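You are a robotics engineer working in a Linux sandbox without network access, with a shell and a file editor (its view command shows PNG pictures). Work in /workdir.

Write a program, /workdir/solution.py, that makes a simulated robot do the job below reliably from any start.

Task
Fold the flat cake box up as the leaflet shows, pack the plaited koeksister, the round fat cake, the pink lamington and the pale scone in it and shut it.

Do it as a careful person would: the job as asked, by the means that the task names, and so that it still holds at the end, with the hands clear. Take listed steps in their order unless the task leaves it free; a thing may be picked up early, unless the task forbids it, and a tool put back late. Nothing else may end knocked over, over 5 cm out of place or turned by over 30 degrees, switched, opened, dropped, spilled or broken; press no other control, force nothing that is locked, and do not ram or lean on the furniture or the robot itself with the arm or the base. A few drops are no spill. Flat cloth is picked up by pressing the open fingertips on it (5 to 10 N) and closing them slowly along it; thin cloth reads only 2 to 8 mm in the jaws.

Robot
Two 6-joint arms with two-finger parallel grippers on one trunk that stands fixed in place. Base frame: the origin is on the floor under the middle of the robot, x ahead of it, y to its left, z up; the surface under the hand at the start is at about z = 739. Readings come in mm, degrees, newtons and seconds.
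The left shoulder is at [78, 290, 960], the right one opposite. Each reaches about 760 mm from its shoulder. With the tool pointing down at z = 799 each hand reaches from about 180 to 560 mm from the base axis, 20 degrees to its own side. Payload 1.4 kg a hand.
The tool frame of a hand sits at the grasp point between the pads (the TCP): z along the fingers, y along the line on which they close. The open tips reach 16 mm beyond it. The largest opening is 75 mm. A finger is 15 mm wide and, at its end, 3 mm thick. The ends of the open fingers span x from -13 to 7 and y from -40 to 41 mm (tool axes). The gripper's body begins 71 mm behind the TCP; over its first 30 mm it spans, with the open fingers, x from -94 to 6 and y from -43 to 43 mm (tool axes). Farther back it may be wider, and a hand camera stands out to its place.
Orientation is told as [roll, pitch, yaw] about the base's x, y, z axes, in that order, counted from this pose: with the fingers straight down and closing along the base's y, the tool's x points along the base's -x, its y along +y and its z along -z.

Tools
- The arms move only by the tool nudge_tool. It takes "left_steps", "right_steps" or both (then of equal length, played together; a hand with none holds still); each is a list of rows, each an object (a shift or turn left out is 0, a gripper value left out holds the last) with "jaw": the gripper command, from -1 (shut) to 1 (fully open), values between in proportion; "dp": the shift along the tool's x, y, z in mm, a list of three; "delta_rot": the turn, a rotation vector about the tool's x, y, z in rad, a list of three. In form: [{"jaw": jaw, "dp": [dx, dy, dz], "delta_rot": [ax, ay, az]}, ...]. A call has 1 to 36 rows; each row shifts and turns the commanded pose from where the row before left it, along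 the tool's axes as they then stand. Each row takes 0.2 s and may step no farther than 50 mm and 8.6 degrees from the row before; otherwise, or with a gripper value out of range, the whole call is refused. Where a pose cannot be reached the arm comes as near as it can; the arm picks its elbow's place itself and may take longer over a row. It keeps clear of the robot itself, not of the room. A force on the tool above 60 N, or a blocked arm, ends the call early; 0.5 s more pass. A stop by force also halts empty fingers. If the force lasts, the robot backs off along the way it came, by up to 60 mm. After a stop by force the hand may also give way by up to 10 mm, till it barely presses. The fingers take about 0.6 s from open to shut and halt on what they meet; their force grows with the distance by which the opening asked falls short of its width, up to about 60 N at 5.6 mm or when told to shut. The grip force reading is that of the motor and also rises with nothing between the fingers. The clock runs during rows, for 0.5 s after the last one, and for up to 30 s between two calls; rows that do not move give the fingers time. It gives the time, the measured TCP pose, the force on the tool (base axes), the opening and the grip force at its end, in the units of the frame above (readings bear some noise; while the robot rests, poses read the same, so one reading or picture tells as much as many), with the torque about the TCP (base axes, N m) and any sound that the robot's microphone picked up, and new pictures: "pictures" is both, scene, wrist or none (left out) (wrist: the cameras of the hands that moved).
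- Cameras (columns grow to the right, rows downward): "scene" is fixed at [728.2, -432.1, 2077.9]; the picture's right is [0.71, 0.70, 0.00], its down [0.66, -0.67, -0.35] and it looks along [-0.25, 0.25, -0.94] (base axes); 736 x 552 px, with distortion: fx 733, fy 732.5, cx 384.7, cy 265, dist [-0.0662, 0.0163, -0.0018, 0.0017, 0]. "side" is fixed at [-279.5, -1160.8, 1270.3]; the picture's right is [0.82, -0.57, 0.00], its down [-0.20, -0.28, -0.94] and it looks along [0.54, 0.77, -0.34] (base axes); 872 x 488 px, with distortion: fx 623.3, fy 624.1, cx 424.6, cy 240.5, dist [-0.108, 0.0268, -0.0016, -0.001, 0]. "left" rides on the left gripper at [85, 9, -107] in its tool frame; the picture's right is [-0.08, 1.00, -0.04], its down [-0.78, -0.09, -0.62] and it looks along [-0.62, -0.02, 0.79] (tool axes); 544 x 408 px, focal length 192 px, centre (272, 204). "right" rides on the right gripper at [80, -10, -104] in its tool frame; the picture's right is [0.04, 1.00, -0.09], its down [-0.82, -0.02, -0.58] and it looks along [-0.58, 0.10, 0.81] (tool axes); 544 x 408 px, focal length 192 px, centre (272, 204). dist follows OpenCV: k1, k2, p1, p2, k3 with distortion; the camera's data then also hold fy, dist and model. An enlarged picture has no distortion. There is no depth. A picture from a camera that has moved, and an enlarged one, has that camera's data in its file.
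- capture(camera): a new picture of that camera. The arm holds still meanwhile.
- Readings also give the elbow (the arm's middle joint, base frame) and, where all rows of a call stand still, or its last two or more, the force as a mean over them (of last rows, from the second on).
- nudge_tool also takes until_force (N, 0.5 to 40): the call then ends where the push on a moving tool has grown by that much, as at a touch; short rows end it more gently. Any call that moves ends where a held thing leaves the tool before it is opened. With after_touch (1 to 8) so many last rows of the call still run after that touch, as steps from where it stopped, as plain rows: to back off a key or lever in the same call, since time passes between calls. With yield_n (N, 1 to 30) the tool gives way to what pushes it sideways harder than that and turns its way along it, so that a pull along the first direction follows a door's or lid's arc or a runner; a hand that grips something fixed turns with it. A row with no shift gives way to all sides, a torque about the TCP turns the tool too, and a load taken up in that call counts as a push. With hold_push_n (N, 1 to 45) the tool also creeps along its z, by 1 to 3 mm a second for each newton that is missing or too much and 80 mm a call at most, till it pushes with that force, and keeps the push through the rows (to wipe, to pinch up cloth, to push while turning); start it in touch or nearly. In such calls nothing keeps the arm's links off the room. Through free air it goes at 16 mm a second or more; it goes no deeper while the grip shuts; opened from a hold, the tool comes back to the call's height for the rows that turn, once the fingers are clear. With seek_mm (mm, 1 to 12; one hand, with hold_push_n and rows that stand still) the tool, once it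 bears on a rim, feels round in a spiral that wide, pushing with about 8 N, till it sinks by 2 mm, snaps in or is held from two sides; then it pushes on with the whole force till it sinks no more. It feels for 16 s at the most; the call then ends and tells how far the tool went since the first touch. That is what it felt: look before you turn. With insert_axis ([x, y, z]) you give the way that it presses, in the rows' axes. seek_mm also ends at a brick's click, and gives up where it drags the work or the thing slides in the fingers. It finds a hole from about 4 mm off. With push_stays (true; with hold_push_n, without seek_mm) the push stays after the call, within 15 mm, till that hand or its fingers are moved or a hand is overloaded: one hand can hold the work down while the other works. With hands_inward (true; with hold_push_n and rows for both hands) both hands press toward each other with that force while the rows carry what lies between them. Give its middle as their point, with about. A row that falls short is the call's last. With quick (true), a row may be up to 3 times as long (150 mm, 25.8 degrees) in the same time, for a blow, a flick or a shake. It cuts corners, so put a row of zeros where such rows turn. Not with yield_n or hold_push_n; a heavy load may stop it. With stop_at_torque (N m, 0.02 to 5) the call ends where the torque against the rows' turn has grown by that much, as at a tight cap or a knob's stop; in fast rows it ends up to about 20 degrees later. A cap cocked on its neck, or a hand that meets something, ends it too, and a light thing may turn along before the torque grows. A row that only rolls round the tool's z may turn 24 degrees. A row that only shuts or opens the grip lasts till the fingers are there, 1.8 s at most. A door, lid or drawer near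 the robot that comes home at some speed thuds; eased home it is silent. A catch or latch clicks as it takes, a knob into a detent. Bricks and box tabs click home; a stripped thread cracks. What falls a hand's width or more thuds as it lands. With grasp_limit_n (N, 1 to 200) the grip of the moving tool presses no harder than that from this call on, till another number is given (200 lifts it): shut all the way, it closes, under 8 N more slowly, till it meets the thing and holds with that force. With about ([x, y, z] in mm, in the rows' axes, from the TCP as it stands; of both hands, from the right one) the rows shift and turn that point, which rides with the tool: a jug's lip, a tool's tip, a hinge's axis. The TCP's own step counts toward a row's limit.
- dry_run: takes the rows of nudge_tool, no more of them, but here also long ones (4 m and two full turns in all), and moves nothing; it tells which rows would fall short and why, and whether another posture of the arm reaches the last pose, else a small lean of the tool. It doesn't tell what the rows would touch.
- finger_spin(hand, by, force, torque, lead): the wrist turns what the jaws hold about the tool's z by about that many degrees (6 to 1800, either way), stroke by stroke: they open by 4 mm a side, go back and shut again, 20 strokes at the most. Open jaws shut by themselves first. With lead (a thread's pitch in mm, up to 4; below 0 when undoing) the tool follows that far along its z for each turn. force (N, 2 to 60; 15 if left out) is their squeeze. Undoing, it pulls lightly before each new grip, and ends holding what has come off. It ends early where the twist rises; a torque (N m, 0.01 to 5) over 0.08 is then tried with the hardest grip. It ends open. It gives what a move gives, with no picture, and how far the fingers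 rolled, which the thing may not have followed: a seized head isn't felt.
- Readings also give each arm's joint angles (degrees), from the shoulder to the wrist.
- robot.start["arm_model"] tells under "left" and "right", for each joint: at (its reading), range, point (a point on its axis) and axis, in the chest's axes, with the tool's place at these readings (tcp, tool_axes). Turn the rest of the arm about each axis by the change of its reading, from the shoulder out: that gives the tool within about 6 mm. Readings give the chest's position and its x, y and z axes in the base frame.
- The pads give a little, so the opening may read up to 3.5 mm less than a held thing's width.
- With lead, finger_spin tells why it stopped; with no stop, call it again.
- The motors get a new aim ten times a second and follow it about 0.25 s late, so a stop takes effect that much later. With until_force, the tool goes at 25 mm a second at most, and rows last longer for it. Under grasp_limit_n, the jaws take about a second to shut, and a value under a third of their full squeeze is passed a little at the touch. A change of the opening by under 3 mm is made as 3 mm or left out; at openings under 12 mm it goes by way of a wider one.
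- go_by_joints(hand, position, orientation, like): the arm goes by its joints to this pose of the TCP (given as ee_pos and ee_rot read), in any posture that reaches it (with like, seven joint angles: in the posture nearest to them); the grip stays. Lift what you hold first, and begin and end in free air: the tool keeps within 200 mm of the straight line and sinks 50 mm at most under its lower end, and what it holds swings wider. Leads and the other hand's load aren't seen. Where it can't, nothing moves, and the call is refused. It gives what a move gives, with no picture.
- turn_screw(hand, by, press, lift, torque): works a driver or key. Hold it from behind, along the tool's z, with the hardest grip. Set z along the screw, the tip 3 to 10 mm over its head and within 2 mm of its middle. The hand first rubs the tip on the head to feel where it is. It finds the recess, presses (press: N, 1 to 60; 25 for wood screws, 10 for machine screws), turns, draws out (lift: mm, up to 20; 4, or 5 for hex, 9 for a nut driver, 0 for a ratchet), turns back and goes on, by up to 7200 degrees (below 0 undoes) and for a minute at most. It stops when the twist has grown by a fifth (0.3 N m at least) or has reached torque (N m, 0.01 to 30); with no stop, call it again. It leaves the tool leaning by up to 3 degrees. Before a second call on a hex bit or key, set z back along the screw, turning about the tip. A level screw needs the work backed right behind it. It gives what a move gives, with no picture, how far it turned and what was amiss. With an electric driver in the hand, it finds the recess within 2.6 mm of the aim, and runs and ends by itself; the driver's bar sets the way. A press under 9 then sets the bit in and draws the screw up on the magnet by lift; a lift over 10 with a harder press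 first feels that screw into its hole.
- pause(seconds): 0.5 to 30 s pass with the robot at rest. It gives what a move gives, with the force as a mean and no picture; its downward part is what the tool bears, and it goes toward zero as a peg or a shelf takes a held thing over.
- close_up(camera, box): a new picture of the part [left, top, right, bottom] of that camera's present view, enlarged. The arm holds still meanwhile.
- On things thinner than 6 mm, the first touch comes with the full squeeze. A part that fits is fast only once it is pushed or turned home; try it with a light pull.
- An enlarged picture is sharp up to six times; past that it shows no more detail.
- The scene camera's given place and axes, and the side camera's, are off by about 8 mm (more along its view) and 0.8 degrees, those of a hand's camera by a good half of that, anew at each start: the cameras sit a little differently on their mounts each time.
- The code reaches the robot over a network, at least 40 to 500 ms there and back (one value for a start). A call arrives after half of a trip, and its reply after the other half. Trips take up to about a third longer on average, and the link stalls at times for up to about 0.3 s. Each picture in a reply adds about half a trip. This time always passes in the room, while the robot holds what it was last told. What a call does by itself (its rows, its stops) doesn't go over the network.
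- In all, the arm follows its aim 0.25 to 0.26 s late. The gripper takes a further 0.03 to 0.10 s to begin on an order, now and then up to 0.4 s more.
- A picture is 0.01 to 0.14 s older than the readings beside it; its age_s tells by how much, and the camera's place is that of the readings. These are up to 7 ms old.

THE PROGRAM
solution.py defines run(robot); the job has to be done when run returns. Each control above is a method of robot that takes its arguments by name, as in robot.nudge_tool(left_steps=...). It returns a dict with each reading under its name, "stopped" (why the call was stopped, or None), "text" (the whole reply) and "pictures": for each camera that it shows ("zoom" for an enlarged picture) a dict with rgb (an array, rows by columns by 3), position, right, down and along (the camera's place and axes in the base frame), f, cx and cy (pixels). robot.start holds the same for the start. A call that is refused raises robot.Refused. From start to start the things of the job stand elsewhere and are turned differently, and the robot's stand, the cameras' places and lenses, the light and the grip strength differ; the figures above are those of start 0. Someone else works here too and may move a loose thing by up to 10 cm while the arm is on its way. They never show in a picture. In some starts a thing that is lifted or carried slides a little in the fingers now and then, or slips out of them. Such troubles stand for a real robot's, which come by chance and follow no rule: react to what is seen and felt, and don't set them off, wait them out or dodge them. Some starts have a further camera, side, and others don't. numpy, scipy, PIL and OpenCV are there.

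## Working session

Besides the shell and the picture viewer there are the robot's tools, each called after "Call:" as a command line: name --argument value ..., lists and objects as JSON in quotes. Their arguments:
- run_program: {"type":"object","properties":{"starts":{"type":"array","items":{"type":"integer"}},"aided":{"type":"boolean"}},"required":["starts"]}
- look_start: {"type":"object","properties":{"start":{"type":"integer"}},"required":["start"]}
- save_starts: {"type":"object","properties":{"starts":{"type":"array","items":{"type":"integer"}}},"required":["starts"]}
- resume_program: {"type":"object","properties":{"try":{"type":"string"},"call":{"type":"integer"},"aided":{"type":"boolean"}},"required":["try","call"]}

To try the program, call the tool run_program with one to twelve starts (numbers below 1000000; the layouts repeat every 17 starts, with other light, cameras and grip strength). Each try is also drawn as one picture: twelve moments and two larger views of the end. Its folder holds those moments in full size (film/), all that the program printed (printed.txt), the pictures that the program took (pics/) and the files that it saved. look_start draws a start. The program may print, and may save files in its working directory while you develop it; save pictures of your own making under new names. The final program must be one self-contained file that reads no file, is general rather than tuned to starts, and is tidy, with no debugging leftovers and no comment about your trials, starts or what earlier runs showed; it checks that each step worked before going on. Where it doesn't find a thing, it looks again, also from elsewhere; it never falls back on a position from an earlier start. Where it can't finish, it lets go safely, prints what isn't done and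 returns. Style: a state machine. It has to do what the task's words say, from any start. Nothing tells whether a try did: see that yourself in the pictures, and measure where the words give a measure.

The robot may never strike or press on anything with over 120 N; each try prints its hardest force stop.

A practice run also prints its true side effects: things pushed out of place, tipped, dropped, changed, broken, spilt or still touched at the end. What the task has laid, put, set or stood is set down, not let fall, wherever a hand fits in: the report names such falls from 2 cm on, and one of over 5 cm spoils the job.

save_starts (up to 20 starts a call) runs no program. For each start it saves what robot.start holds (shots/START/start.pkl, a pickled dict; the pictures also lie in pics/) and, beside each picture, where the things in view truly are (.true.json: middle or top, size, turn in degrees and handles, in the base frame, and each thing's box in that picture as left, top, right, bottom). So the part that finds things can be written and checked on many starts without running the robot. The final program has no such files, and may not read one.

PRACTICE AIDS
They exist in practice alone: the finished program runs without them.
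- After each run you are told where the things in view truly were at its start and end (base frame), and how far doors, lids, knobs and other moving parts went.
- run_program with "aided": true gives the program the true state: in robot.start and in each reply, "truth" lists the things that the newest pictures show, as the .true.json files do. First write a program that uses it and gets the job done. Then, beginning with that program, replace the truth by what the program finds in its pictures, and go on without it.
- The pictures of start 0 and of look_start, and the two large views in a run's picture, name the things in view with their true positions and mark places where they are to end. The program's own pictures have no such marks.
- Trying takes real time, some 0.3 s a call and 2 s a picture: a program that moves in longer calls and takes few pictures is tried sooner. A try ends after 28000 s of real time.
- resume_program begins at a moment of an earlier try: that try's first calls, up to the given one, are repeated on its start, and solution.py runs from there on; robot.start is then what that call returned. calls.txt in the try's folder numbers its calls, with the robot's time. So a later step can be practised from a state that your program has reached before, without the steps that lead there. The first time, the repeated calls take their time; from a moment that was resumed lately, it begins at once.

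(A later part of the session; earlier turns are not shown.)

```bash
cd /workdir; cat dev/final.py; python3 dev/final.py; wc solution.py; python3 -m pyflakes solution.py 2>&1 | head; grep -n "log(\|DBG\|print(" solution.py; head -40 solution.py; tail -12 solution.py
```

```text
#!/usr/bin/env python3
# build the clean solution.py
import glob,re,ast,py_compile
s=''.join(open(f).read() for f in sorted(glob.glob('/workdir/dev/k[0-9]*_*.py')))
s=''.join(l for l in s.splitlines(True) if not re.match(r'\s*log\(',l) and '#DBG' not in l)
s=s.rstrip('\n')+'\n\n\ndef run(robot):\n    Job(robot).work()\n'
ast.parse(s);open('/workdir/solution.py','w').write(s);print(len(s.splitlines()),'lines; longest',max(map(len,s.splitlines())))
2371 lines; longest 155
  2371  15211 126483 solution.py
python3.13: No module named pyflakes
370:    logs = np.log(np.asarray(rgb, np.float32) + 6.0)
2065:        print("Not done: " + "; ".join(STATES[name][1] for name in undone) if undone else "The box is folded, packed and shut.")
2076:            print("Trouble in %s: %s" % (STATES[state.__name__][1], trouble))
"""Fold the flat cake box up, pack the four cakes in it and shut it.

The class Job at the end is the state machine. The flat blank serves as the target by which the cameras and both arms are
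sighted; from then on a model of the box's panels is fitted to new pictures after each step, and the next step is chosen by
what they show. Lengths are in mm, angles in degrees and forces in newtons."""

import contextlib
import functools
import itertools
import re
from collections import Counter, namedtuple

import cv2
import numpy as np
from scipy import ndimage
from scipy.optimize import least_squares
from scipy.spatial.distance import cdist
from scipy.spatial.transform import Rotation

# ---------------------------------------------------------------- geometry

X, Y, Z = np.eye(3)
TOOL_DOWN = np.diag([-1.0, 1.0, -1.0])


def unit(v):
    v = np.asarray(v, float)
    return v / (np.linalg.norm(v, axis=-1, keepdims=True) + 1e-12)


def sind(a):
    return np.sin(np.radians(a))


def cosd(a):
    return np.cos(np.radians(a))


def wrap(a):
    return (a + 180.0) % 360.0 - 180.0


def first_that_works(choices, step):
    """Take the step with the first of the choices that is within the hand's reach."""
    for choice in choices[:-1]:
        with contextlib.suppress(OutOfReach):
            return step(choice)
    return step(choices[-1])


def run(robot):
    Job(robot).work()
```

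Call:
run_program --starts '[256,257,258,259,260,261,262,263,264,265]'

```text
start 256: the program ran to its end; ended at 1788 s after 707 calls; force stops 0; side effects: none; picture: runs/092_start256/film.png
truly, at the start (base frame, mm): flat cake box middle [426.0, -342.0, 749.0], turned -172.0 degrees; plaited koeksister middle [651.0, 99.0, 761.0], turned -180.0 degrees; flat cake box inside top [427.0, -344.0, 751.0], turned -172.0 degrees; round fat cake middle [747.0, -108.0, 766.0], turned -147.0 degrees; pink lamington middle [719.0, -52.0, 766.0], turned -142.0 degrees; pale scone middle [674.0, 20.0, 766.0], turned 75.0 degrees; flat cake box right front ear middle [301.0, -251.0, 749.0], turned to -0.0 degrees (shut 90.0, open 0.0); flat cake box wall top middle [408.0, -207.0, 749.0], turned to -0.0 degrees (shut 90.0, open 0.0); flat cake box front wall middle [412.0, -236.0, 749.0], turned to -0.0 degrees (shut 90.0, open 0.0); flat cake box inner wall middle [404.0, -179.0, 749.0], turned to -0.0 degrees (shut 90.0, open 0.0); flat cake box right side middle [315.0, -358.0, 749.0], turned to 0.0 degrees (shut 90.0, open 0.0); flat cake box left front ear middle [523.0, -220.0, 749.0], turned to -0.0 degrees (shut 90.0, open 0.0); flat cake box right back ear middle [330.0, -463.0, 749.0], turned to 0.0 degrees (shut 90.0, open 0.0); flat cake box left side middle [538.0, -327.0, 749.0], turned to 0.0 degrees (shut 90.0, open 0.0); flat cake box back wall middle [441.0, -448.0, 749.0], turned to -0.0 degrees (shut 90.0, open 0.0); flat cake box left back ear middle [552.0, -433.0, 749.0], turned to 0.0 degrees (shut 90.0, open 0.0)
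truly, at the end (base frame, mm): flat cake box middle [404.0, -128.0, 749.0], turned -179.0 degrees; plaited koeksister middle [377.0, -110.0, 760.0], turned 136.0 degrees; flat cake box inside top [404.0, -130.0, 751.0], turned -179.0 degrees; round fat cake middle [369.0, -169.0, 765.0], turned 149.0 degrees; pink lamington middle [441.0, -102.0, 765.0], turned 180.0 degrees; pale scone middle [439.0, -168.0, 765.0], turned 88.0 degrees; flat cake box right lid wing middle [325.0, -133.0, 781.0], turned to 98.6 degrees (shut 90.0, open 0.0); flat cake box right side middle [318.0, -129.0, 775.0], turned to 91.5 degrees (shut 90.0, open 0.0); flat cake box right back ear middle [347.0, -206.0, 774.0], turned to 91.5 degrees (shut 90.0, open 0.0); flat cake box lid middle [404.0, -135.0, 800.0], turned to 92.3 degrees (shut 90.0, open 0.0); flat cake box back wall middle [405.0, -211.0, 775.0], turned to 87.6 degrees (shut 90.0, open 0.0); flat cake box right front ear middle [346.0, -50.0, 774.0], turned to 89.6 degrees (shut 90.0, open 0.0); flat cake box wall top middle [403.0, -50.0, 800.0], turned to 93.2 degrees (shut 90.0, open 0.0); flat cake box lid flap middle [403.0, -58.0, 779.0], turned to 87.4 degrees (shut 90.0, open 0.0); flat cake box inner wall middle [403.0, -53.0, 775.0], turned to 86.0 degrees (shut 90.0, open 0.0); flat cake box left back ear middle [462.0, -206.0, 775.0], turned to 90.1 degrees (shut 90.0, open 0.0)
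truly, parts that move: flat cake box right front ear turns from 90 (shut) to 0 (open) degrees: -0 at the start, -76.1 to 157.4 on the way, 89.6 at the end; flat cake box wall top turns from 90 (shut) to 0 (open) degrees: -0 at the start, -0.6 to 94.9 on the way, 93.2 at the end; flat cake box front wall turns from 90 (shut) to 0 (open) degrees: -0 at the start, -2.8 to 91.6 on the way, 89.5 at the end; flat cake box inner wall turns from 90 (shut) to 0 (open) degrees: -0 at the start, -0 to 136.5 on the way, 86 at the end; flat cake box right side turns from 90 (shut) to 0 (open) degrees: 0 at the start, 0 to 160.2 on the way, 91.5 at the end; flat cake box left front ear turns from 90 (shut) to 0 (open) degrees: -0 at the start, -78.5 to 156.3 on the way, 89.6 at the end; flat cake box right back ear turns from 90 (shut) to 0 (open) degrees: 0 at the start, -76 to 157.8 on the way, 91.5 at the end; flat cake box left side turns from 90 (shut) to 0 (open) degrees: 0 at the start, 0 to 161 on the way, 90.1 at the end
Trouble in folding the lid's wings: the right hand can't get at the near wing
The box is folded, packed and shut.

start 257: the program ran to its end; ended at 1685 s after 647 calls; force stops 0; side effects: none; picture: runs/092_start257/film.png
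truly, at the start (base frame, mm): flat cake box middle [440.0, -336.0, 746.0], turned -160.0 degrees; plaited koeksister middle [653.0, 31.0, 758.0], turned -113.0 degrees; flat cake box inside top [441.0, -338.0, 748.0], turned -160.0 degrees; round fat cake middle [463.0, 109.0, 762.0], turned -59.0 degrees; pink lamington middle [546.0, 112.0, 761.0], turned 124.0 degrees; pale scone middle [577.0, 49.0, 762.0], turned 4.0 degrees; flat cake box right front ear middle [298.0, -274.0, 746.0], turned to -0.0 degrees (shut 90.0, open 0.0); flat cake box front wall middle [403.0, -236.0, 746.0], turned to -0.0 degrees (shut 90.0, open 0.0); flat cake box right side middle [335.0, -375.0, 746.0], turned to 0.0 degrees (shut 90.0, open 0.0); flat cake box wall top middle [393.0, -209.0, 746.0], turned to -0.0 degrees (shut 90.0, open 0.0); flat cake box inner wall middle [383.0, -182.0, 746.0], turned to -0.0 degrees (shut 90.0, open 0.0); flat cake box right back ear middle [372.0, -475.0, 746.0], turned to 0.0 degrees (shut 90.0, open 0.0); flat cake box left front ear middle [508.0, -197.0, 746.0], turned to -0.0 degrees (shut 90.0, open 0.0); flat cake box back wall middle [477.0, -437.0, 746.0], turned to -0.0 degrees (shut 90.0, open 0.0); flat cake box left side middle [545.0, -298.0, 746.0], turned to 0.0 degrees (shut 90.0, open 0.0); flat cake box left back ear middle [582.0, -398.0, 746.0], turned to 0.0 degrees (shut 90.0, open 0.0)
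truly, at the end (base frame, mm): flat cake box middle [428.0, -117.0, 746.0], turned -177.0 degrees; plaited koeksister middle [399.0, -99.0, 757.0], turned -42.0 degrees; flat cake box inside top [429.0, -119.0, 748.0], turned -177.0 degrees; round fat cake middle [396.0, -159.0, 761.0], turned -66.0 degrees; pink lamington middle [464.0, -95.0, 760.0], turned 2.0 degrees; pale scone middle [466.0, -159.0, 761.0], turned 2.0 degrees; flat cake box right lid wing middle [349.0, -125.0, 777.0], turned to 98.1 degrees (shut 90.0, open 0.0); flat cake box right back ear middle [375.0, -197.0, 771.0], turned to 90.9 degrees (shut 90.0, open 0.0); flat cake box right side middle [342.0, -121.0, 772.0], turned to 91.0 degrees (shut 90.0, open 0.0); flat cake box lid middle [429.0, -124.0, 796.0], turned to 92.8 degrees (shut 90.0, open 0.0); flat cake box back wall middle [432.0, -200.0, 772.0], turned to 87.7 degrees (shut 90.0, open 0.0); flat cake box right front ear middle [368.0, -41.0, 771.0], turned to 89.6 degrees (shut 90.0, open 0.0); flat cake box wall top middle [425.0, -39.0, 797.0], turned to 92.4 degrees (shut 90.0, open 0.0); flat cake box lid flap middle [425.0, -47.0, 775.0], turned to 86.9 degrees (shut 90.0, open 0.0); flat cake box left back ear middle [490.0, -192.0, 772.0], turned to 90.3 degrees (shut 90.0, open 0.0); flat cake box inner wall middle [425.0, -43.0, 772.0], turned to 86.8 degrees (shut 90.0, open 0.0)
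truly, parts that move: flat cake box right front ear turns from 90 (shut) to 0 (open) degrees: -0 at the start, -67 to 157.3 on the way, 89.6 at the end; flat cake box front wall turns from 90 (shut) to 0 (open) degrees: -0 at the start, -3.3 to 90.6 on the way, 89.5 at the end; flat cake box right side turns from 90 (shut) to 0 (open) degrees: 0 at the start, 0 to 160.3 on the way, 91 at the end; flat cake box wall top turns from 90 (shut) to 0 (open) degrees: -0 at the start, -0.4 to 93.9 on the way, 92.4 at the end; flat cake box inner wall turns from 90 (shut) to 0 (open) degrees: -0 at the start, -0.1 to 137.5 on the way, 86.8 at the end; flat cake box right back ear turns from 90 (shut) to 0 (open) degrees: 0 at the start, -67.3 to 158 on the way, 90.9 at the end; flat cake box left front ear turns from 90 (shut) to 0 (open) degrees: -0 at the start, -51.5 to 155.4 on the way, 89.6 at the end; flat cake box back wall turns from 90 (shut) to 0 (open) degrees: -0 at the start, -0.5 to 90.5 on the way, 87.7 at the end
Trouble in folding the lid's wings: the right hand can't get at the near wing
The box is folded, packed and shut.

start 258: the program ran to its end; ended at 1745 s after 666 calls; force stops 0; side effects: none; picture: runs/092_start258/film.png
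truly, at the start (base frame, mm): flat cake box middle [473.0, -204.0, 741.0], turned 153.0 degrees; plaited koeksister middle [720.0, 63.0, 753.0], turned -69.0 degrees; flat cake box inside top [473.0, -206.0, 742.0], turned 153.0 degrees; round fat cake middle [653.0, 80.0, 757.0], turned 106.0 degrees; pink lamington middle [593.0, 143.0, 758.0], turned -46.0 degrees; pale scone middle [519.0, 159.0, 756.0], turned -23.0 degrees; flat cake box right side middle [373.0, -154.0, 741.0], turned to 0.0 degrees (shut 90.0, open 0.0); flat cake box right back ear middle [325.0, -249.0, 741.0], turned to 0.0 degrees (shut 90.0, open 0.0); flat cake box back wall middle [425.0, -300.0, 741.0], turned to -0.0 degrees (shut 90.0, open 0.0); flat cake box right front ear middle [422.0, -58.0, 741.0], turned to -0.0 degrees (shut 90.0, open 0.0); flat cake box front wall middle [522.0, -108.0, 741.0], turned to -0.0 degrees (shut 90.0, open 0.0); flat cake box right lid wing middle [287.0, -348.0, 741.0], turned to 0.0 degrees (shut 90.0, open 0.0); flat cake box lid middle [379.0, -391.0, 741.0], turned to 0.0 degrees (shut 90.0, open 0.0); flat cake box wall top middle [534.0, -83.0, 741.0], turned to -0.0 degrees (shut 90.0, open 0.0); flat cake box left side middle [574.0, -255.0, 741.0], turned to -0.0 degrees (shut 90.0, open 0.0); flat cake box left back ear middle [525.0, -350.0, 741.0], turned to 0.0 degrees (shut 90.0, open 0.0)
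truly, at the end (base frame, mm): flat cake box middle [419.0, -122.0, 741.0], turned 177.0 degrees; plaited koeksister middle [394.0, -101.0, 752.0], turned -48.0 degrees; flat cake box inside top [419.0, -123.0, 742.0], turned 177.0 degrees; round fat cake middle [381.0, -157.0, 756.0], turned 49.0 degrees; pink lamington middle [456.0, -99.0, 756.0], turned -95.0 degrees; pale scone middle [454.0, -163.0, 755.0], turned -1.0 degrees; flat cake box right back ear middle [357.0, -197.0, 766.0], turned to 89.4 degrees (shut 90.0, open 0.0); flat cake box right lid wing middle [340.0, -121.0, 772.0], turned to 98.5 degrees (shut 90.0, open 0.0); flat cake box right side middle [333.0, -117.0, 766.0], turned to 89.7 degrees (shut 90.0, open 0.0); flat cake box back wall middle [414.0, -204.0, 766.0], turned to 87.6 degrees (shut 90.0, open 0.0); flat cake box lid middle [419.0, -129.0, 791.0], turned to 92.8 degrees (shut 90.0, open 0.0); flat cake box right front ear middle [366.0, -40.0, 766.0], turned to 89.6 degrees (shut 90.0, open 0.0); flat cake box wall top middle [424.0, -43.0, 792.0], turned to 92.1 degrees (shut 90.0, open 0.0); flat cake box left back ear middle [473.0, -203.0, 766.0], turned to 89.4 degrees (shut 90.0, open 0.0); flat cake box lid flap middle [423.0, -52.0, 770.0], turned to 86.9 degrees (shut 90.0, open 0.0); flat cake box front wall middle [424.0, -40.0, 766.0], turned to 89.4 degrees (shut 90.0, open 0.0)
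truly, parts that move: flat cake box right side turns from 90 (shut) to 0 (open) degrees: 0 at the start, 0 to 160.8 on the way, 89.7 at the end; flat cake box right back ear turns from 90 (shut) to 0 (open) degrees: 0 at the start, -77.7 to 157.2 on the way, 89.4 at the end; flat cake box back wall turns from 90 (shut) to 0 (open) degrees: -0 at the start, -0.5 to 90.5 on the way, 87.6 at the end; flat cake box right front ear turns from 90 (shut) to 0 (open) degrees: -0 at the start, -77.8 to 157.7 on the way, 89.6 at the end; flat cake box front wall turns from 90 (shut) to 0 (open) degrees: -0 at the start, -2.1 to 90.6 on the way, 89.4 at the end; flat cake box right lid wing turns from 90 (shut) to 0 (open) degrees: 0 at the start, 0 to 166.3 on the way, 98.5 at the end; flat cake box lid turns from 90 (shut) to 0 (open) degrees: 0 at the start, -0.7 to 92.8 on the way, 92.8 at the end; flat cake box wall top turns from 90 (shut) to 0 (open) degrees: -0 at the start, -0.5 to 93.4 on the way, 92.1 at the end
Trouble in packing the cakes: the round cake isn't in the fingers
The box is folded, packed and shut.

start 259: the program ran to its end; ended at 1651 s after 662 calls; force stops 0; side effects: none; picture: runs/092_start259/film.png
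truly, at the start (base frame, mm): flat cake box middle [428.0, -132.0, 735.0], turned -179.0 degrees; plaited koeksister middle [394.0, 351.0, 748.0], turned -134.0 degrees; flat cake box inside top [428.0, -134.0, 737.0], turned -179.0 degrees; round fat cake middle [445.0, 316.0, 752.0], turned 173.0 degrees; pink lamington middle [529.0, 281.0, 751.0], turned 37.0 degrees; pale scone middle [607.0, 281.0, 752.0], turned 91.0 degrees; flat cake box right front ear middle [314.0, -28.0, 735.0], turned to -0.0 degrees (shut 90.0, open 0.0); flat cake box right side middle [316.0, -135.0, 735.0], turned to 0.0 degrees (shut 90.0, open 0.0); flat cake box front wall middle [425.0, -25.0, 735.0], turned to -0.0 degrees (shut 90.0, open 0.0); flat cake box wall top middle [425.0, 4.0, 735.0], turned to -0.0 degrees (shut 90.0, open 0.0); flat cake box inner wall middle [424.0, 32.0, 735.0], turned to -0.0 degrees (shut 90.0, open 0.0); flat cake box right back ear middle [319.0, -242.0, 735.0], turned to 0.0 degrees (shut 90.0, open 0.0); enamel cake tray middle [509.0, 306.0, 740.0], turned -106.0 degrees; flat cake box back wall middle [431.0, -239.0, 735.0], turned to -0.0 degrees (shut 90.0, open 0.0); flat cake box left front ear middle [537.0, -22.0, 735.0], turned to -0.0 degrees (shut 90.0, open 0.0); flat cake box left side middle [540.0, -129.0, 735.0], turned to 0.0 degrees (shut 90.0, open 0.0)
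truly, at the end (base frame, mm): flat cake box middle [402.0, -126.0, 735.0], turned -178.0 degrees; plaited koeksister middle [375.0, -109.0, 747.0], turned 134.0 degrees; flat cake box inside top [402.0, -127.0, 737.0], turned -178.0 degrees; round fat cake middle [440.0, -160.0, 751.0], turned 138.0 degrees; pink lamington middle [439.0, -98.0, 750.0], turned 3.0 degrees; pale scone middle [368.0, -166.0, 751.0], turned 17.0 degrees; flat cake box right back ear middle [347.0, -206.0, 761.0], turned to 89.5 degrees (shut 90.0, open 0.0); flat cake box right lid wing middle [323.0, -133.0, 766.0], turned to 98.2 degrees (shut 90.0, open 0.0); flat cake box right side middle [315.0, -129.0, 761.0], turned to 89.4 degrees (shut 90.0, open 0.0); flat cake box back wall middle [405.0, -208.0, 761.0], turned to 87.6 degrees (shut 90.0, open 0.0); flat cake box lid middle [402.0, -133.0, 785.0], turned to 93.0 degrees (shut 90.0, open 0.0); flat cake box right front ear middle [341.0, -50.0, 761.0], turned to 89.6 degrees (shut 90.0, open 0.0); flat cake box wall top middle [399.0, -47.0, 787.0], turned to 85.4 degrees (shut 90.0, open 0.0); flat cake box front wall middle [399.0, -44.0, 761.0], turned to 89.5 degrees (shut 90.0, open 0.0); flat cake box left back ear middle [462.0, -202.0, 760.0], turned to 89.5 degrees (shut 90.0, open 0.0); flat cake box inner wall middle [399.0, -51.0, 762.0], turned to 93.8 degrees (shut 90.0, open 0.0)
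truly, parts that move: flat cake box right front ear turns from 90 (shut) to 0 (open) degrees: -0 at the start, -77 to 156.9 on the way, 89.6 at the end; flat cake box right side turns from 90 (shut) to 0 (open) degrees: 0 at the start, 0 to 160.5 on the way, 89.4 at the end; flat cake box front wall turns from 90 (shut) to 0 (open) degrees: -0 at the start, -1.5 to 91.6 on the way, 89.5 at the end; flat cake box wall top turns from 90 (shut) to 0 (open) degrees: -0 at the start, -0.5 to 86.8 on the way, 85.4 at the end; flat cake box inner wall turns from 90 (shut) to 0 (open) degrees: -0 at the start, -0 to 136.6 on the way, 93.8 at the end; flat cake box right back ear turns from 90 (shut) to 0 (open) degrees: 0 at the start, -76.9 to 157.6 on the way, 89.5 at the end; flat cake box back wall turns from 90 (shut) to 0 (open) degrees: -0 at the start, -0.8 to 90.5 on the way, 87.6 at the end; flat cake box left front ear turns from 90 (shut) to 0 (open) degrees: -0 at the start, -74.8 to 157.6 on the way, 89.6 at the end
Trouble in standing the sides up: stopped in row 13 (right hand): the arm was blocked; the commanded pose is now the measured one
The box is folded, packed and shut.

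start 260: the program ran to its end; ended at 1639 s after 632 calls; force stops 0; side effects: none; picture: runs/092_start260/film.png
truly, at the start (base frame, mm): flat cake box middle [360.0, -262.0, 742.0], turned 174.0 degrees; plaited koeksister middle [382.0, 193.0, 755.0], turned -163.0 degrees; flat cake box inside top [360.0, -264.0, 744.0], turned 174.0 degrees; round fat cake middle [399.0, 135.0, 759.0], turned 60.0 degrees; pink lamington middle [387.0, 46.0, 758.0], turned 20.0 degrees; pale scone middle [406.0, -16.0, 758.0], turned 128.0 degrees; flat cake box right front ear middle [261.0, -142.0, 742.0], turned to -0.0 degrees (shut 90.0, open 0.0); flat cake box front wall middle [372.0, -155.0, 742.0], turned to -0.0 degrees (shut 90.0, open 0.0); flat cake box wall top middle [376.0, -127.0, 742.0], turned to -0.0 degrees (shut 90.0, open 0.0); flat cake box inner wall middle [379.0, -98.0, 742.0], turned to -0.0 degrees (shut 90.0, open 0.0); flat cake box right side middle [249.0, -249.0, 742.0], turned to 0.0 degrees (shut 90.0, open 0.0); flat cake box left front ear middle [484.0, -168.0, 742.0], turned to -0.0 degrees (shut 90.0, open 0.0); flat cake box right back ear middle [237.0, -355.0, 742.0], turned to 0.0 degrees (shut 90.0, open 0.0); flat cake box left side middle [472.0, -274.0, 742.0], turned to 0.0 degrees (shut 90.0, open 0.0); flat cake box back wall middle [348.0, -368.0, 742.0], turned to -0.0 degrees (shut 90.0, open 0.0); enamel cake tray middle [408.0, 85.0, 747.0], turned -174.0 degrees
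truly, at the end (base frame, mm): flat cake box middle [393.0, -183.0, 742.0], turned 178.0 degrees; plaited koeksister middle [366.0, -161.0, 754.0], turned 133.0 degrees; flat cake box inside top [393.0, -185.0, 744.0], turned 178.0 degrees; round fat cake middle [425.0, -221.0, 758.0], turned 82.0 degrees; pink lamington middle [433.0, -162.0, 757.0], turned -2.0 degrees; pale scone middle [358.0, -218.0, 757.0], turned 151.0 degrees; flat cake box right lid wing middle [313.0, -185.0, 771.0], turned to 97.9 degrees (shut 90.0, open 0.0); flat cake box right side middle [306.0, -180.0, 768.0], turned to 89.8 degrees (shut 90.0, open 0.0); flat cake box right back ear middle [332.0, -259.0, 768.0], turned to 89.5 degrees (shut 90.0, open 0.0); flat cake box lid middle [393.0, -190.0, 790.0], turned to 94.7 degrees (shut 90.0, open 0.0); flat cake box right front ear middle [339.0, -103.0, 768.0], turned to 89.6 degrees (shut 90.0, open 0.0); flat cake box wall top middle [396.0, -105.0, 793.0], turned to 92.3 degrees (shut 90.0, open 0.0); flat cake box back wall middle [390.0, -266.0, 768.0], turned to 87.7 degrees (shut 90.0, open 0.0); flat cake box lid flap middle [396.0, -113.0, 766.0], turned to 85.1 degrees (shut 90.0, open 0.0); flat cake box inner wall middle [396.0, -109.0, 768.0], turned to 86.9 degrees (shut 90.0, open 0.0); flat cake box front wall middle [396.0, -101.0, 768.0], turned to 89.5 degrees (shut 90.0, open 0.0)
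truly, parts that move: flat cake box right front ear turns from 90 (shut) to 0 (open) degrees: -0 at the start, -78.8 to 157.6 on the way, 89.6 at the end; flat cake box front wall turns from 90 (shut) to 0 (open) degrees: -0 at the start, -2.2 to 91.5 on the way, 89.5 at the end; flat cake box wall top turns from 90 (shut) to 0 (open) degrees: -0 at the start, -0.5 to 93.9 on the way, 92.3 at the end; flat cake box inner wall turns from 90 (shut) to 0 (open) degrees: -0 at the start, -0 to 155.1 on the way, 86.9 at the end; flat cake box right side turns from 90 (shut) to 0 (open) degrees: 0 at the start, 0 to 162.4 on the way, 89.8 at the end; flat cake box left front ear turns from 90 (shut) to 0 (open) degrees: -0 at the start, -54.6 to 151.8 on the way, 89.6 at the end; flat cake box right back ear turns from 90 (shut) to 0 (open) degrees: 0 at the start, -78.8 to 157.8 on the way, 89.5 at the end; flat cake box left side turns from 90 (shut) to 0 (open) degrees: 0 at the start, 0 to 156.4 on the way, 90.3 at the end
The box is folded, packed and shut.

start 261: the program ran to its end; ended at 1669 s after 678 calls; force stops 0; side effects: none; picture: runs/092_start261/film.png
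truly, at the start (base frame, mm): flat cake box middle [411.0, -185.0, 751.0], turned 176.0 degrees; plaited koeksister middle [770.0, 264.0, 763.0], turned -70.0 degrees; flat cake box inside top [411.0, -186.0, 752.0], turned 176.0 degrees; round fat cake middle [636.0, 118.0, 767.0], turned -33.0 degrees; pink lamington middle [656.0, 190.0, 766.0], turned -139.0 degrees; pale scone middle [703.0, 241.0, 766.0], turned 69.0 degrees; flat cake box right side middle [299.0, -176.0, 751.0], turned to -0.0 degrees (shut 90.0, open 0.0); flat cake box right front ear middle [307.0, -69.0, 751.0], turned to -0.0 degrees (shut 90.0, open 0.0); flat cake box front wall middle [419.0, -78.0, 751.0], turned to -0.0 degrees (shut 90.0, open 0.0); flat cake box wall top middle [421.0, -49.0, 751.0], turned to -0.0 degrees (shut 90.0, open 0.0); flat cake box right back ear middle [291.0, -283.0, 751.0], turned to 0.0 degrees (shut 90.0, open 0.0); flat cake box inner wall middle [423.0, -20.0, 751.0], turned to -0.0 degrees (shut 90.0, open 0.0); flat cake box back wall middle [403.0, -291.0, 751.0], turned to -0.0 degrees (shut 90.0, open 0.0); flat cake box left side middle [523.0, -193.0, 751.0], turned to 0.0 degrees (shut 90.0, open 0.0); flat cake box left front ear middle [531.0, -86.0, 751.0], turned to -0.0 degrees (shut 90.0, open 0.0); flat cake box right lid wing middle [294.0, -389.0, 751.0], turned to 0.0 degrees (shut 90.0, open 0.0)
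truly, at the end (base frame, mm): flat cake box middle [409.0, -129.0, 751.0], turned 175.0 degrees; plaited koeksister middle [382.0, -105.0, 762.0], turned -50.0 degrees; flat cake box inside top [409.0, -131.0, 752.0], turned 175.0 degrees; round fat cake middle [441.0, -169.0, 766.0], turned -45.0 degrees; pink lamington middle [449.0, -109.0, 765.0], turned 88.0 degrees; pale scone middle [370.0, -165.0, 765.0], turned 42.0 degrees; flat cake box right back ear middle [345.0, -202.0, 777.0], turned to 90.0 degrees (shut 90.0, open 0.0); flat cake box right lid wing middle [330.0, -124.0, 781.0], turned to 97.9 degrees (shut 90.0, open 0.0); flat cake box right side middle [322.0, -122.0, 777.0], turned to 89.3 degrees (shut 90.0, open 0.0); flat cake box back wall middle [402.0, -210.0, 777.0], turned to 90.3 degrees (shut 90.0, open 0.0); flat cake box lid middle [409.0, -133.0, 800.0], turned to 90.9 degrees (shut 90.0, open 0.0); flat cake box right front ear middle [358.0, -46.0, 777.0], turned to 89.6 degrees (shut 90.0, open 0.0); flat cake box left back ear middle [461.0, -212.0, 777.0], turned to 89.8 degrees (shut 90.0, open 0.0); flat cake box wall top middle [415.0, -51.0, 803.0], turned to 80.3 degrees (shut 90.0, open 0.0); flat cake box front wall middle [416.0, -47.0, 777.0], turned to 89.5 degrees (shut 90.0, open 0.0); flat cake box lid flap middle [415.0, -58.0, 778.0], turned to 89.4 degrees (shut 90.0, open 0.0)
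truly, parts that move: flat cake box right side turns from 90 (shut) to 0 (open) degrees: -0 at the start, -0 to 160.2 on the way, 89.3 at the end; flat cake box right front ear turns from 90 (shut) to 0 (open) degrees: -0 at the start, -76 to 157.9 on the way, 89.6 at the end; flat cake box front wall turns from 90 (shut) to 0 (open) degrees: -0 at the start, -2.3 to 91.4 on the way, 89.5 at the end; flat cake box wall top turns from 90 (shut) to 0 (open) degrees: -0 at the start, -0.6 to 82.5 on the way, 80.3 at the end; flat cake box right back ear turns from 90 (shut) to 0 (open) degrees: 0 at the start, -75.9 to 157.2 on the way, 90 at the end; flat cake box inner wall turns from 90 (shut) to 0 (open) degrees: -0 at the start, -0 to 130 on the way, 98.8 at the end; flat cake box back wall turns from 90 (shut) to 0 (open) degrees: -0 at the start, -1.1 to 90.5 on the way, 90.3 at the end; flat cake box left side turns from 90 (shut) to 0 (open) degrees: 0 at the start, 0 to 160.3 on the way, 89.3 at the end
The box is folded, packed and shut.

start 262: the program ran to its end; ended at 1667 s after 673 calls; force stops 0; side effects: none; picture: runs/092_start262/film.png
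truly, at the start (base frame, mm): flat cake box middle [411.0, -175.0, 743.0], turned -171.0 degrees; plaited koeksister middle [565.0, 146.0, 755.0], turned 133.0 degrees; flat cake box inside top [411.0, -177.0, 744.0], turned -171.0 degrees; round fat cake middle [622.0, 191.0, 759.0], turned 60.0 degrees; pink lamington middle [650.0, 273.0, 759.0], turned 62.0 degrees; pale scone middle [704.0, 330.0, 759.0], turned 31.0 degrees; flat cake box right front ear middle [283.0, -87.0, 743.0], turned to -0.0 degrees (shut 90.0, open 0.0); flat cake box front wall middle [394.0, -70.0, 743.0], turned to -0.0 degrees (shut 90.0, open 0.0); flat cake box wall top middle [389.0, -41.0, 743.0], turned to -0.0 degrees (shut 90.0, open 0.0); flat cake box inner wall middle [385.0, -13.0, 743.0], turned to 0.0 degrees (shut 90.0, open 0.0); flat cake box right side middle [300.0, -193.0, 743.0], turned to 0.0 degrees (shut 90.0, open 0.0); flat cake box left front ear middle [504.0, -51.0, 743.0], turned to -0.0 degrees (shut 90.0, open 0.0); flat cake box left side middle [522.0, -157.0, 743.0], turned to 0.0 degrees (shut 90.0, open 0.0); flat cake box right back ear middle [318.0, -299.0, 743.0], turned to 0.0 degrees (shut 90.0, open 0.0); flat cake box back wall middle [428.0, -281.0, 743.0], turned to -0.0 degrees (shut 90.0, open 0.0); flat cake box left back ear middle [539.0, -263.0, 743.0], turned to 0.0 degrees (shut 90.0, open 0.0)
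truly, at the end (base frame, mm): flat cake box middle [408.0, -121.0, 743.0], turned 177.0 degrees; plaited koeksister middle [379.0, -98.0, 754.0], turned 132.0 degrees; flat cake box inside top [408.0, -122.0, 744.0], turned 177.0 degrees; round fat cake middle [445.0, -163.0, 758.0], turned 40.0 degrees; pink lamington middle [448.0, -96.0, 758.0], turned 87.0 degrees; pale scone middle [372.0, -162.0, 758.0], turned -51.0 degrees; flat cake box right back ear middle [346.0, -196.0, 769.0], turned to 89.4 degrees (shut 90.0, open 0.0); flat cake box right lid wing middle [329.0, -120.0, 774.0], turned to 99.3 degrees (shut 90.0, open 0.0); flat cake box right side middle [322.0, -116.0, 769.0], turned to 89.6 degrees (shut 90.0, open 0.0); flat cake box lid middle [408.0, -128.0, 793.0], turned to 92.8 degrees (shut 90.0, open 0.0); flat cake box back wall middle [403.0, -203.0, 769.0], turned to 87.6 degrees (shut 90.0, open 0.0); flat cake box right front ear middle [355.0, -39.0, 769.0], turned to 89.6 degrees (shut 90.0, open 0.0); flat cake box wall top middle [413.0, -42.0, 794.0], turned to 90.9 degrees (shut 90.0, open 0.0); flat cake box left back ear middle [461.0, -202.0, 768.0], turned to 89.5 degrees (shut 90.0, open 0.0); flat cake box lid flap middle [412.0, -50.0, 772.0], turned to 86.9 degrees (shut 90.0, open 0.0); flat cake box inner wall middle [412.0, -46.0, 769.0], turned to 88.3 degrees (shut 90.0, open 0.0)
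truly, parts that move: flat cake box right front ear turns from 90 (shut) to 0 (open) degrees: -0 at the start, -74.4 to 157.9 on the way, 89.6 at the end; flat cake box front wall turns from 90 (shut) to 0 (open) degrees: -0 at the start, -2.4 to 90.8 on the way, 89.4 at the end; flat cake box wall top turns from 90 (shut) to 0 (open) degrees: -0 at the start, -0.5 to 92.2 on the way, 90.9 at the end; flat cake box inner wall turns from 90 (shut) to 0 (open) degrees: 0 at the start, 0 to 132.1 on the way, 88.3 at the end; flat cake box right side turns from 90 (shut) to 0 (open) degrees: 0 at the start, 0 to 159.7 on the way, 89.6 at the end; flat cake box left front ear turns from 90 (shut) to 0 (open) degrees: -0 at the start, -72.8 to 157.1 on the way, 89.6 at the end; flat cake box left side turns from 90 (shut) to 0 (open) degrees: 0 at the start, 0 to 159.2 on the way, 90.5 at the end; flat cake box right back ear turns from 90 (shut) to 0 (open) degrees: 0 at the start, -74.4 to 156.8 on the way, 89.4 at the end
The box is folded, packed and shut.

start 263: the program ran to its end; ended at 1785 s after 759 calls; force stops 0; side effects: none; picture: runs/092_start263/film.png
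truly, at the start (base frame, mm): flat cake box middle [509.0, -290.0, 742.0], turned 154.0 degrees; plaited koeksister middle [695.0, 43.0, 755.0], turned 102.0 degrees; flat cake box inside top [509.0, -291.0, 743.0], turned 154.0 degrees; round fat cake middle [651.0, 116.0, 758.0], turned -47.0 degrees; pink lamington middle [573.0, 137.0, 758.0], turned 78.0 degrees; pale scone middle [527.0, 196.0, 757.0], turned 67.0 degrees; flat cake box right side middle [409.0, -241.0, 742.0], turned to 0.0 degrees (shut 90.0, open 0.0); flat cake box right front ear middle [456.0, -144.0, 742.0], turned to -0.0 degrees (shut 90.0, open 0.0); flat cake box right back ear middle [362.0, -337.0, 742.0], turned to 0.0 degrees (shut 90.0, open 0.0); flat cake box front wall middle [556.0, -193.0, 742.0], turned to -0.0 degrees (shut 90.0, open 0.0); flat cake box back wall middle [462.0, -386.0, 742.0], turned to -0.0 degrees (shut 90.0, open 0.0); flat cake box wall top middle [569.0, -167.0, 742.0], turned to -0.0 degrees (shut 90.0, open 0.0); flat cake box right lid wing middle [325.0, -436.0, 742.0], turned to 0.0 degrees (shut 90.0, open 0.0); flat cake box inner wall middle [582.0, -142.0, 742.0], turned to -0.0 degrees (shut 90.0, open 0.0); flat cake box lid middle [418.0, -478.0, 742.0], turned to 0.0 degrees (shut 90.0, open 0.0); flat cake box left side middle [610.0, -339.0, 742.0], turned to 0.0 degrees (shut 90.0, open 0.0)
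truly, at the end (base frame, mm): flat cake box middle [426.0, -129.0, 742.0], turned -177.0 degrees; plaited koeksister middle [398.0, -108.0, 754.0], turned 139.0 degrees; flat cake box inside top [426.0, -131.0, 743.0], turned -177.0 degrees; round fat cake middle [466.0, -166.0, 757.0], turned -77.0 degrees; pink lamington middle [463.0, -103.0, 757.0], turned 2.0 degrees; pale scone middle [398.0, -168.0, 756.0], turned 28.0 degrees; flat cake box right lid wing middle [347.0, -137.0, 774.0], turned to 97.9 degrees (shut 90.0, open 0.0); flat cake box right back ear middle [373.0, -211.0, 768.0], turned to 89.6 degrees (shut 90.0, open 0.0); flat cake box right side middle [340.0, -134.0, 767.0], turned to 89.2 degrees (shut 90.0, open 0.0); flat cake box lid middle [427.0, -136.0, 794.0], turned to 91.6 degrees (shut 90.0, open 0.0); flat cake box back wall middle [431.0, -212.0, 767.0], turned to 87.5 degrees (shut 90.0, open 0.0); flat cake box right front ear middle [364.0, -54.0, 768.0], turned to 89.6 degrees (shut 90.0, open 0.0); flat cake box wall top middle [422.0, -51.0, 793.0], turned to 82.7 degrees (shut 90.0, open 0.0); flat cake box lid flap middle [422.0, -59.0, 774.0], turned to 88.0 degrees (shut 90.0, open 0.0); flat cake box inner wall middle [422.0, -54.0, 768.0], turned to 96.5 degrees (shut 90.0, open 0.0); flat cake box left back ear middle [489.0, -204.0, 768.0], turned to 89.5 degrees (shut 90.0, open 0.0)
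truly, parts that move: flat cake box right side turns from 90 (shut) to 0 (open) degrees: 0 at the start, 0 to 160.7 on the way, 89.2 at the end; flat cake box right front ear turns from 90 (shut) to 0 (open) degrees: -0 at the start, -77.4 to 157.5 on the way, 89.6 at the end; flat cake box right back ear turns from 90 (shut) to 0 (open) degrees: 0 at the start, -77.4 to 157.9 on the way, 89.6 at the end; flat cake box front wall turns from 90 (shut) to 0 (open) degrees: -0 at the start, -4.5 to 90.6 on the way, 89.5 at the end; flat cake box back wall turns from 90 (shut) to 0 (open) degrees: -0 at the start, -0.7 to 90.5 on the way, 87.5 at the end; flat cake box wall top turns from 90 (shut) to 0 (open) degrees: -0 at the start, -0.3 to 84.6 on the way, 82.7 at the end; flat cake box right lid wing turns from 90 (shut) to 0 (open) degrees: 0 at the start, 0 to 166.8 on the way, 97.9 at the end; flat cake box inner wall turns from 90 (shut) to 0 (open) degrees: -0 at the start, -0 to 131.2 on the way, 96.5 at the end
The box is folded, packed and shut.

start 264: the program ran to its end; ended at 1488 s after 603 calls; force stops 0; side effects: none; picture: runs/092_start264/film.png
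truly, at the start (base frame, mm): flat cake box middle [323.0, -163.0, 738.0], turned 175.0 degrees; plaited koeksister middle [558.0, 93.0, 752.0], turned 124.0 degrees; flat cake box inside top [323.0, -165.0, 740.0], turned 175.0 degrees; round fat cake middle [331.0, 75.0, 754.0], turned -180.0 degrees; pink lamington middle [393.0, 84.0, 755.0], turned 104.0 degrees; pale scone middle [469.0, 88.0, 754.0], turned 149.0 degrees; flat cake box front wall middle [333.0, -56.0, 738.0], turned to -0.0 degrees (shut 90.0, open 0.0); flat cake box wall top middle [336.0, -28.0, 738.0], turned to -0.0 degrees (shut 90.0, open 0.0); flat cake box inner wall middle [338.0, 1.0, 738.0], turned to -0.0 degrees (shut 90.0, open 0.0); flat cake box right front ear middle [221.0, -46.0, 738.0], turned to -0.0 degrees (shut 90.0, open 0.0); flat cake box right side middle [211.0, -153.0, 738.0], turned to 0.0 degrees (shut 90.0, open 0.0); flat cake box left front ear middle [444.0, -67.0, 738.0], turned to -0.0 degrees (shut 90.0, open 0.0); flat cake box left side middle [434.0, -174.0, 738.0], turned to 0.0 degrees (shut 90.0, open 0.0); flat cake box back wall middle [313.0, -270.0, 738.0], turned to -0.0 degrees (shut 90.0, open 0.0); enamel cake tray middle [448.0, 89.0, 743.0], turned 86.0 degrees; flat cake box right back ear middle [201.0, -259.0, 738.0], turned to 0.0 degrees (shut 90.0, open 0.0)
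truly, at the end (base frame, mm): flat cake box middle [394.0, -106.0, 738.0], turned 179.0 degrees; plaited koeksister middle [367.0, -84.0, 751.0], turned 135.0 degrees; flat cake box inside top [394.0, -108.0, 740.0], turned 179.0 degrees; round fat cake middle [429.0, -143.0, 753.0], turned 128.0 degrees; pink lamington middle [431.0, -79.0, 753.0], turned 0.0 degrees; pale scone middle [357.0, -144.0, 753.0], turned 137.0 degrees; flat cake box right back ear middle [334.0, -183.0, 764.0], turned to 89.5 degrees (shut 90.0, open 0.0); flat cake box right lid wing middle [314.0, -109.0, 769.0], turned to 97.9 degrees (shut 90.0, open 0.0); flat cake box right side middle [307.0, -105.0, 764.0], turned to 90.5 degrees (shut 90.0, open 0.0); flat cake box lid middle [394.0, -113.0, 788.0], turned to 93.2 degrees (shut 90.0, open 0.0); flat cake box back wall middle [392.0, -189.0, 764.0], turned to 87.6 degrees (shut 90.0, open 0.0); flat cake box left back ear middle [450.0, -186.0, 764.0], turned to 89.5 degrees (shut 90.0, open 0.0); flat cake box right front ear middle [338.0, -27.0, 764.0], turned to 89.6 degrees (shut 90.0, open 0.0); flat cake box wall top middle [395.0, -28.0, 790.0], turned to 83.6 degrees (shut 90.0, open 0.0); flat cake box lid flap middle [395.0, -36.0, 766.0], turned to 86.6 degrees (shut 90.0, open 0.0); flat cake box inner wall middle [395.0, -31.0, 765.0], turned to 95.5 degrees (shut 90.0, open 0.0)
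truly, parts that move: flat cake box front wall turns from 90 (shut) to 0 (open) degrees: -0 at the start, -2.1 to 90.6 on the way, 89.5 at the end; flat cake box wall top turns from 90 (shut) to 0 (open) degrees: -0 at the start, -0.4 to 84.9 on the way, 83.6 at the end; flat cake box inner wall turns from 90 (shut) to 0 (open) degrees: -0 at the start, -0.1 to 137.8 on the way, 95.5 at the end; flat cake box right front ear turns from 90 (shut) to 0 (open) degrees: -0 at the start, -44 to 157.3 on the way, 89.6 at the end; flat cake box right side turns from 90 (shut) to 0 (open) degrees: 0 at the start, 0 to 153 on the way, 90.5 at the end; flat cake box left front ear turns from 90 (shut) to 0 (open) degrees: -0 at the start, -78.9 to 150.2 on the way, 89.6 at the end; flat cake box left side turns from 90 (shut) to 0 (open) degrees: 0 at the start, 0 to 161.9 on the way, 90.4 at the end; flat cake box back wall turns from 90 (shut) to 0 (open) degrees: -0 at the start, -0.8 to 90.5 on the way, 87.6 at the end
The box is folded, packed and shut.

start 265: the program ran to its end; ended at 1657 s after 683 calls; force stops 0; side effects: none; picture: runs/092_start265/film.png
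truly, at the start (base frame, mm): flat cake box middle [457.0, -255.0, 748.0], turned 174.0 degrees; plaited koeksister middle [677.0, 207.0, 761.0], turned 43.0 degrees; flat cake box inside top [457.0, -256.0, 750.0], turned 174.0 degrees; round fat cake middle [600.0, 217.0, 765.0], turned -177.0 degrees; pink lamington middle [523.0, 229.0, 765.0], turned -86.0 degrees; pale scone middle [431.0, 240.0, 764.0], turned -129.0 degrees; flat cake box right front ear middle [356.0, -136.0, 748.0], turned to -0.0 degrees (shut 90.0, open 0.0); flat cake box wall top middle [471.0, -119.0, 748.0], turned to -0.0 degrees (shut 90.0, open 0.0); flat cake box inner wall middle [473.0, -91.0, 748.0], turned to -0.0 degrees (shut 90.0, open 0.0); flat cake box right side middle [345.0, -243.0, 748.0], turned to 0.0 degrees (shut 90.0, open 0.0); flat cake box front wall middle [468.0, -148.0, 748.0], turned to -0.0 degrees (shut 90.0, open 0.0); flat cake box right back ear middle [335.0, -350.0, 748.0], turned to 0.0 degrees (shut 90.0, open 0.0); flat cake box left front ear middle [579.0, -159.0, 748.0], turned to -0.0 degrees (shut 90.0, open 0.0); enamel cake tray middle [556.0, 208.0, 753.0], turned 79.0 degrees; flat cake box back wall middle [447.0, -361.0, 748.0], turned to -0.0 degrees (shut 90.0, open 0.0); flat cake box left side middle [569.0, -266.0, 748.0], turned to 0.0 degrees (shut 90.0, open 0.0)
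truly, at the end (base frame, mm): flat cake box middle [410.0, -128.0, 748.0], turned 176.0 degrees; plaited koeksister middle [382.0, -106.0, 760.0], turned -49.0 degrees; flat cake box inside top [410.0, -129.0, 750.0], turned 176.0 degrees; round fat cake middle [372.0, -163.0, 764.0], turned 116.0 degrees; pink lamington middle [450.0, -105.0, 764.0], turned -91.0 degrees; pale scone middle [445.0, -172.0, 763.0], turned -147.0 degrees; flat cake box right back ear middle [347.0, -202.0, 774.0], turned to 89.5 degrees (shut 90.0, open 0.0); flat cake box right lid wing middle [331.0, -127.0, 777.0], turned to 99.2 degrees (shut 90.0, open 0.0); flat cake box right side middle [324.0, -122.0, 774.0], turned to 90.7 degrees (shut 90.0, open 0.0); flat cake box lid middle [409.0, -135.0, 797.0], turned to 94.2 degrees (shut 90.0, open 0.0); flat cake box back wall middle [405.0, -210.0, 774.0], turned to 87.7 degrees (shut 90.0, open 0.0); flat cake box right front ear middle [358.0, -46.0, 774.0], turned to 89.6 degrees (shut 90.0, open 0.0); flat cake box wall top middle [415.0, -49.0, 799.0], turned to 92.3 degrees (shut 90.0, open 0.0); flat cake box left back ear middle [462.0, -210.0, 773.0], turned to 89.5 degrees (shut 90.0, open 0.0); flat cake box lid flap middle [414.0, -58.0, 773.0], turned to 85.5 degrees (shut 90.0, open 0.0); flat cake box inner wall middle [414.0, -53.0, 774.0], turned to 86.9 degrees (shut 90.0, open 0.0)
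truly, parts that move: flat cake box right front ear turns from 90 (shut) to 0 (open) degrees: -0 at the start, -76.5 to 157.9 on the way, 89.6 at the end; flat cake box wall top turns from 90 (shut) to 0 (open) degrees: -0 at the start, -1.6 to 93.9 on the way, 92.3 at the end; flat cake box inner wall turns from 90 (shut) to 0 (open) degrees: -0 at the start, -0.1 to 139 on the way, 86.9 at the end; flat cake box right side turns from 90 (shut) to 0 (open) degrees: 0 at the start, 0 to 160.3 on the way, 90.7 at the end; flat cake box front wall turns from 90 (shut) to 0 (open) degrees: -0 at the start, -1.2 to 90.6 on the way, 89.5 at the end; flat cake box right back ear turns from 90 (shut) to 0 (open) degrees: 0 at the start, -76.5 to 157.1 on the way, 89.5 at the end; flat cake box left front ear turns from 90 (shut) to 0 (open) degrees: -0 at the start, -75.5 to 153.4 on the way, 89.6 at the end; flat cake box back wall turns from 90 (shut) to 0 (open) degrees: -0 at the start, -0.9 to 90.5 on the way, 87.7 at the end
Trouble in packing the cakes: the round cake isn't where it was
The box is folded, packed and shut.
```

```bash
cd /workdir && cp solution.py dev/old/sol092.py && ls runs | tail -15 && ls runs/092_start256 && ls runs/092_start256/film && wc -l solution.py && diff solution.py runs/092_start256/solution.py && echo same
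```

```text
091_start236
091_start238
091_start242
091_start252
091_start9
092_start256
092_start257
092_start258
092_start259
092_start260
092_start261
092_start262
092_start263
092_start264
092_start265
calls.txt
film
film.png
pics
printed.txt
solution.py
00_0s.png
01_36s.png
02_102s.png
03_161s.png
04_277s.png
05_400s.png
06_621s.png
07_870s.png
08_1074s.png
09_1263s.png
10_1561s.png
11_1788s.png
2371 solution.py
same
```

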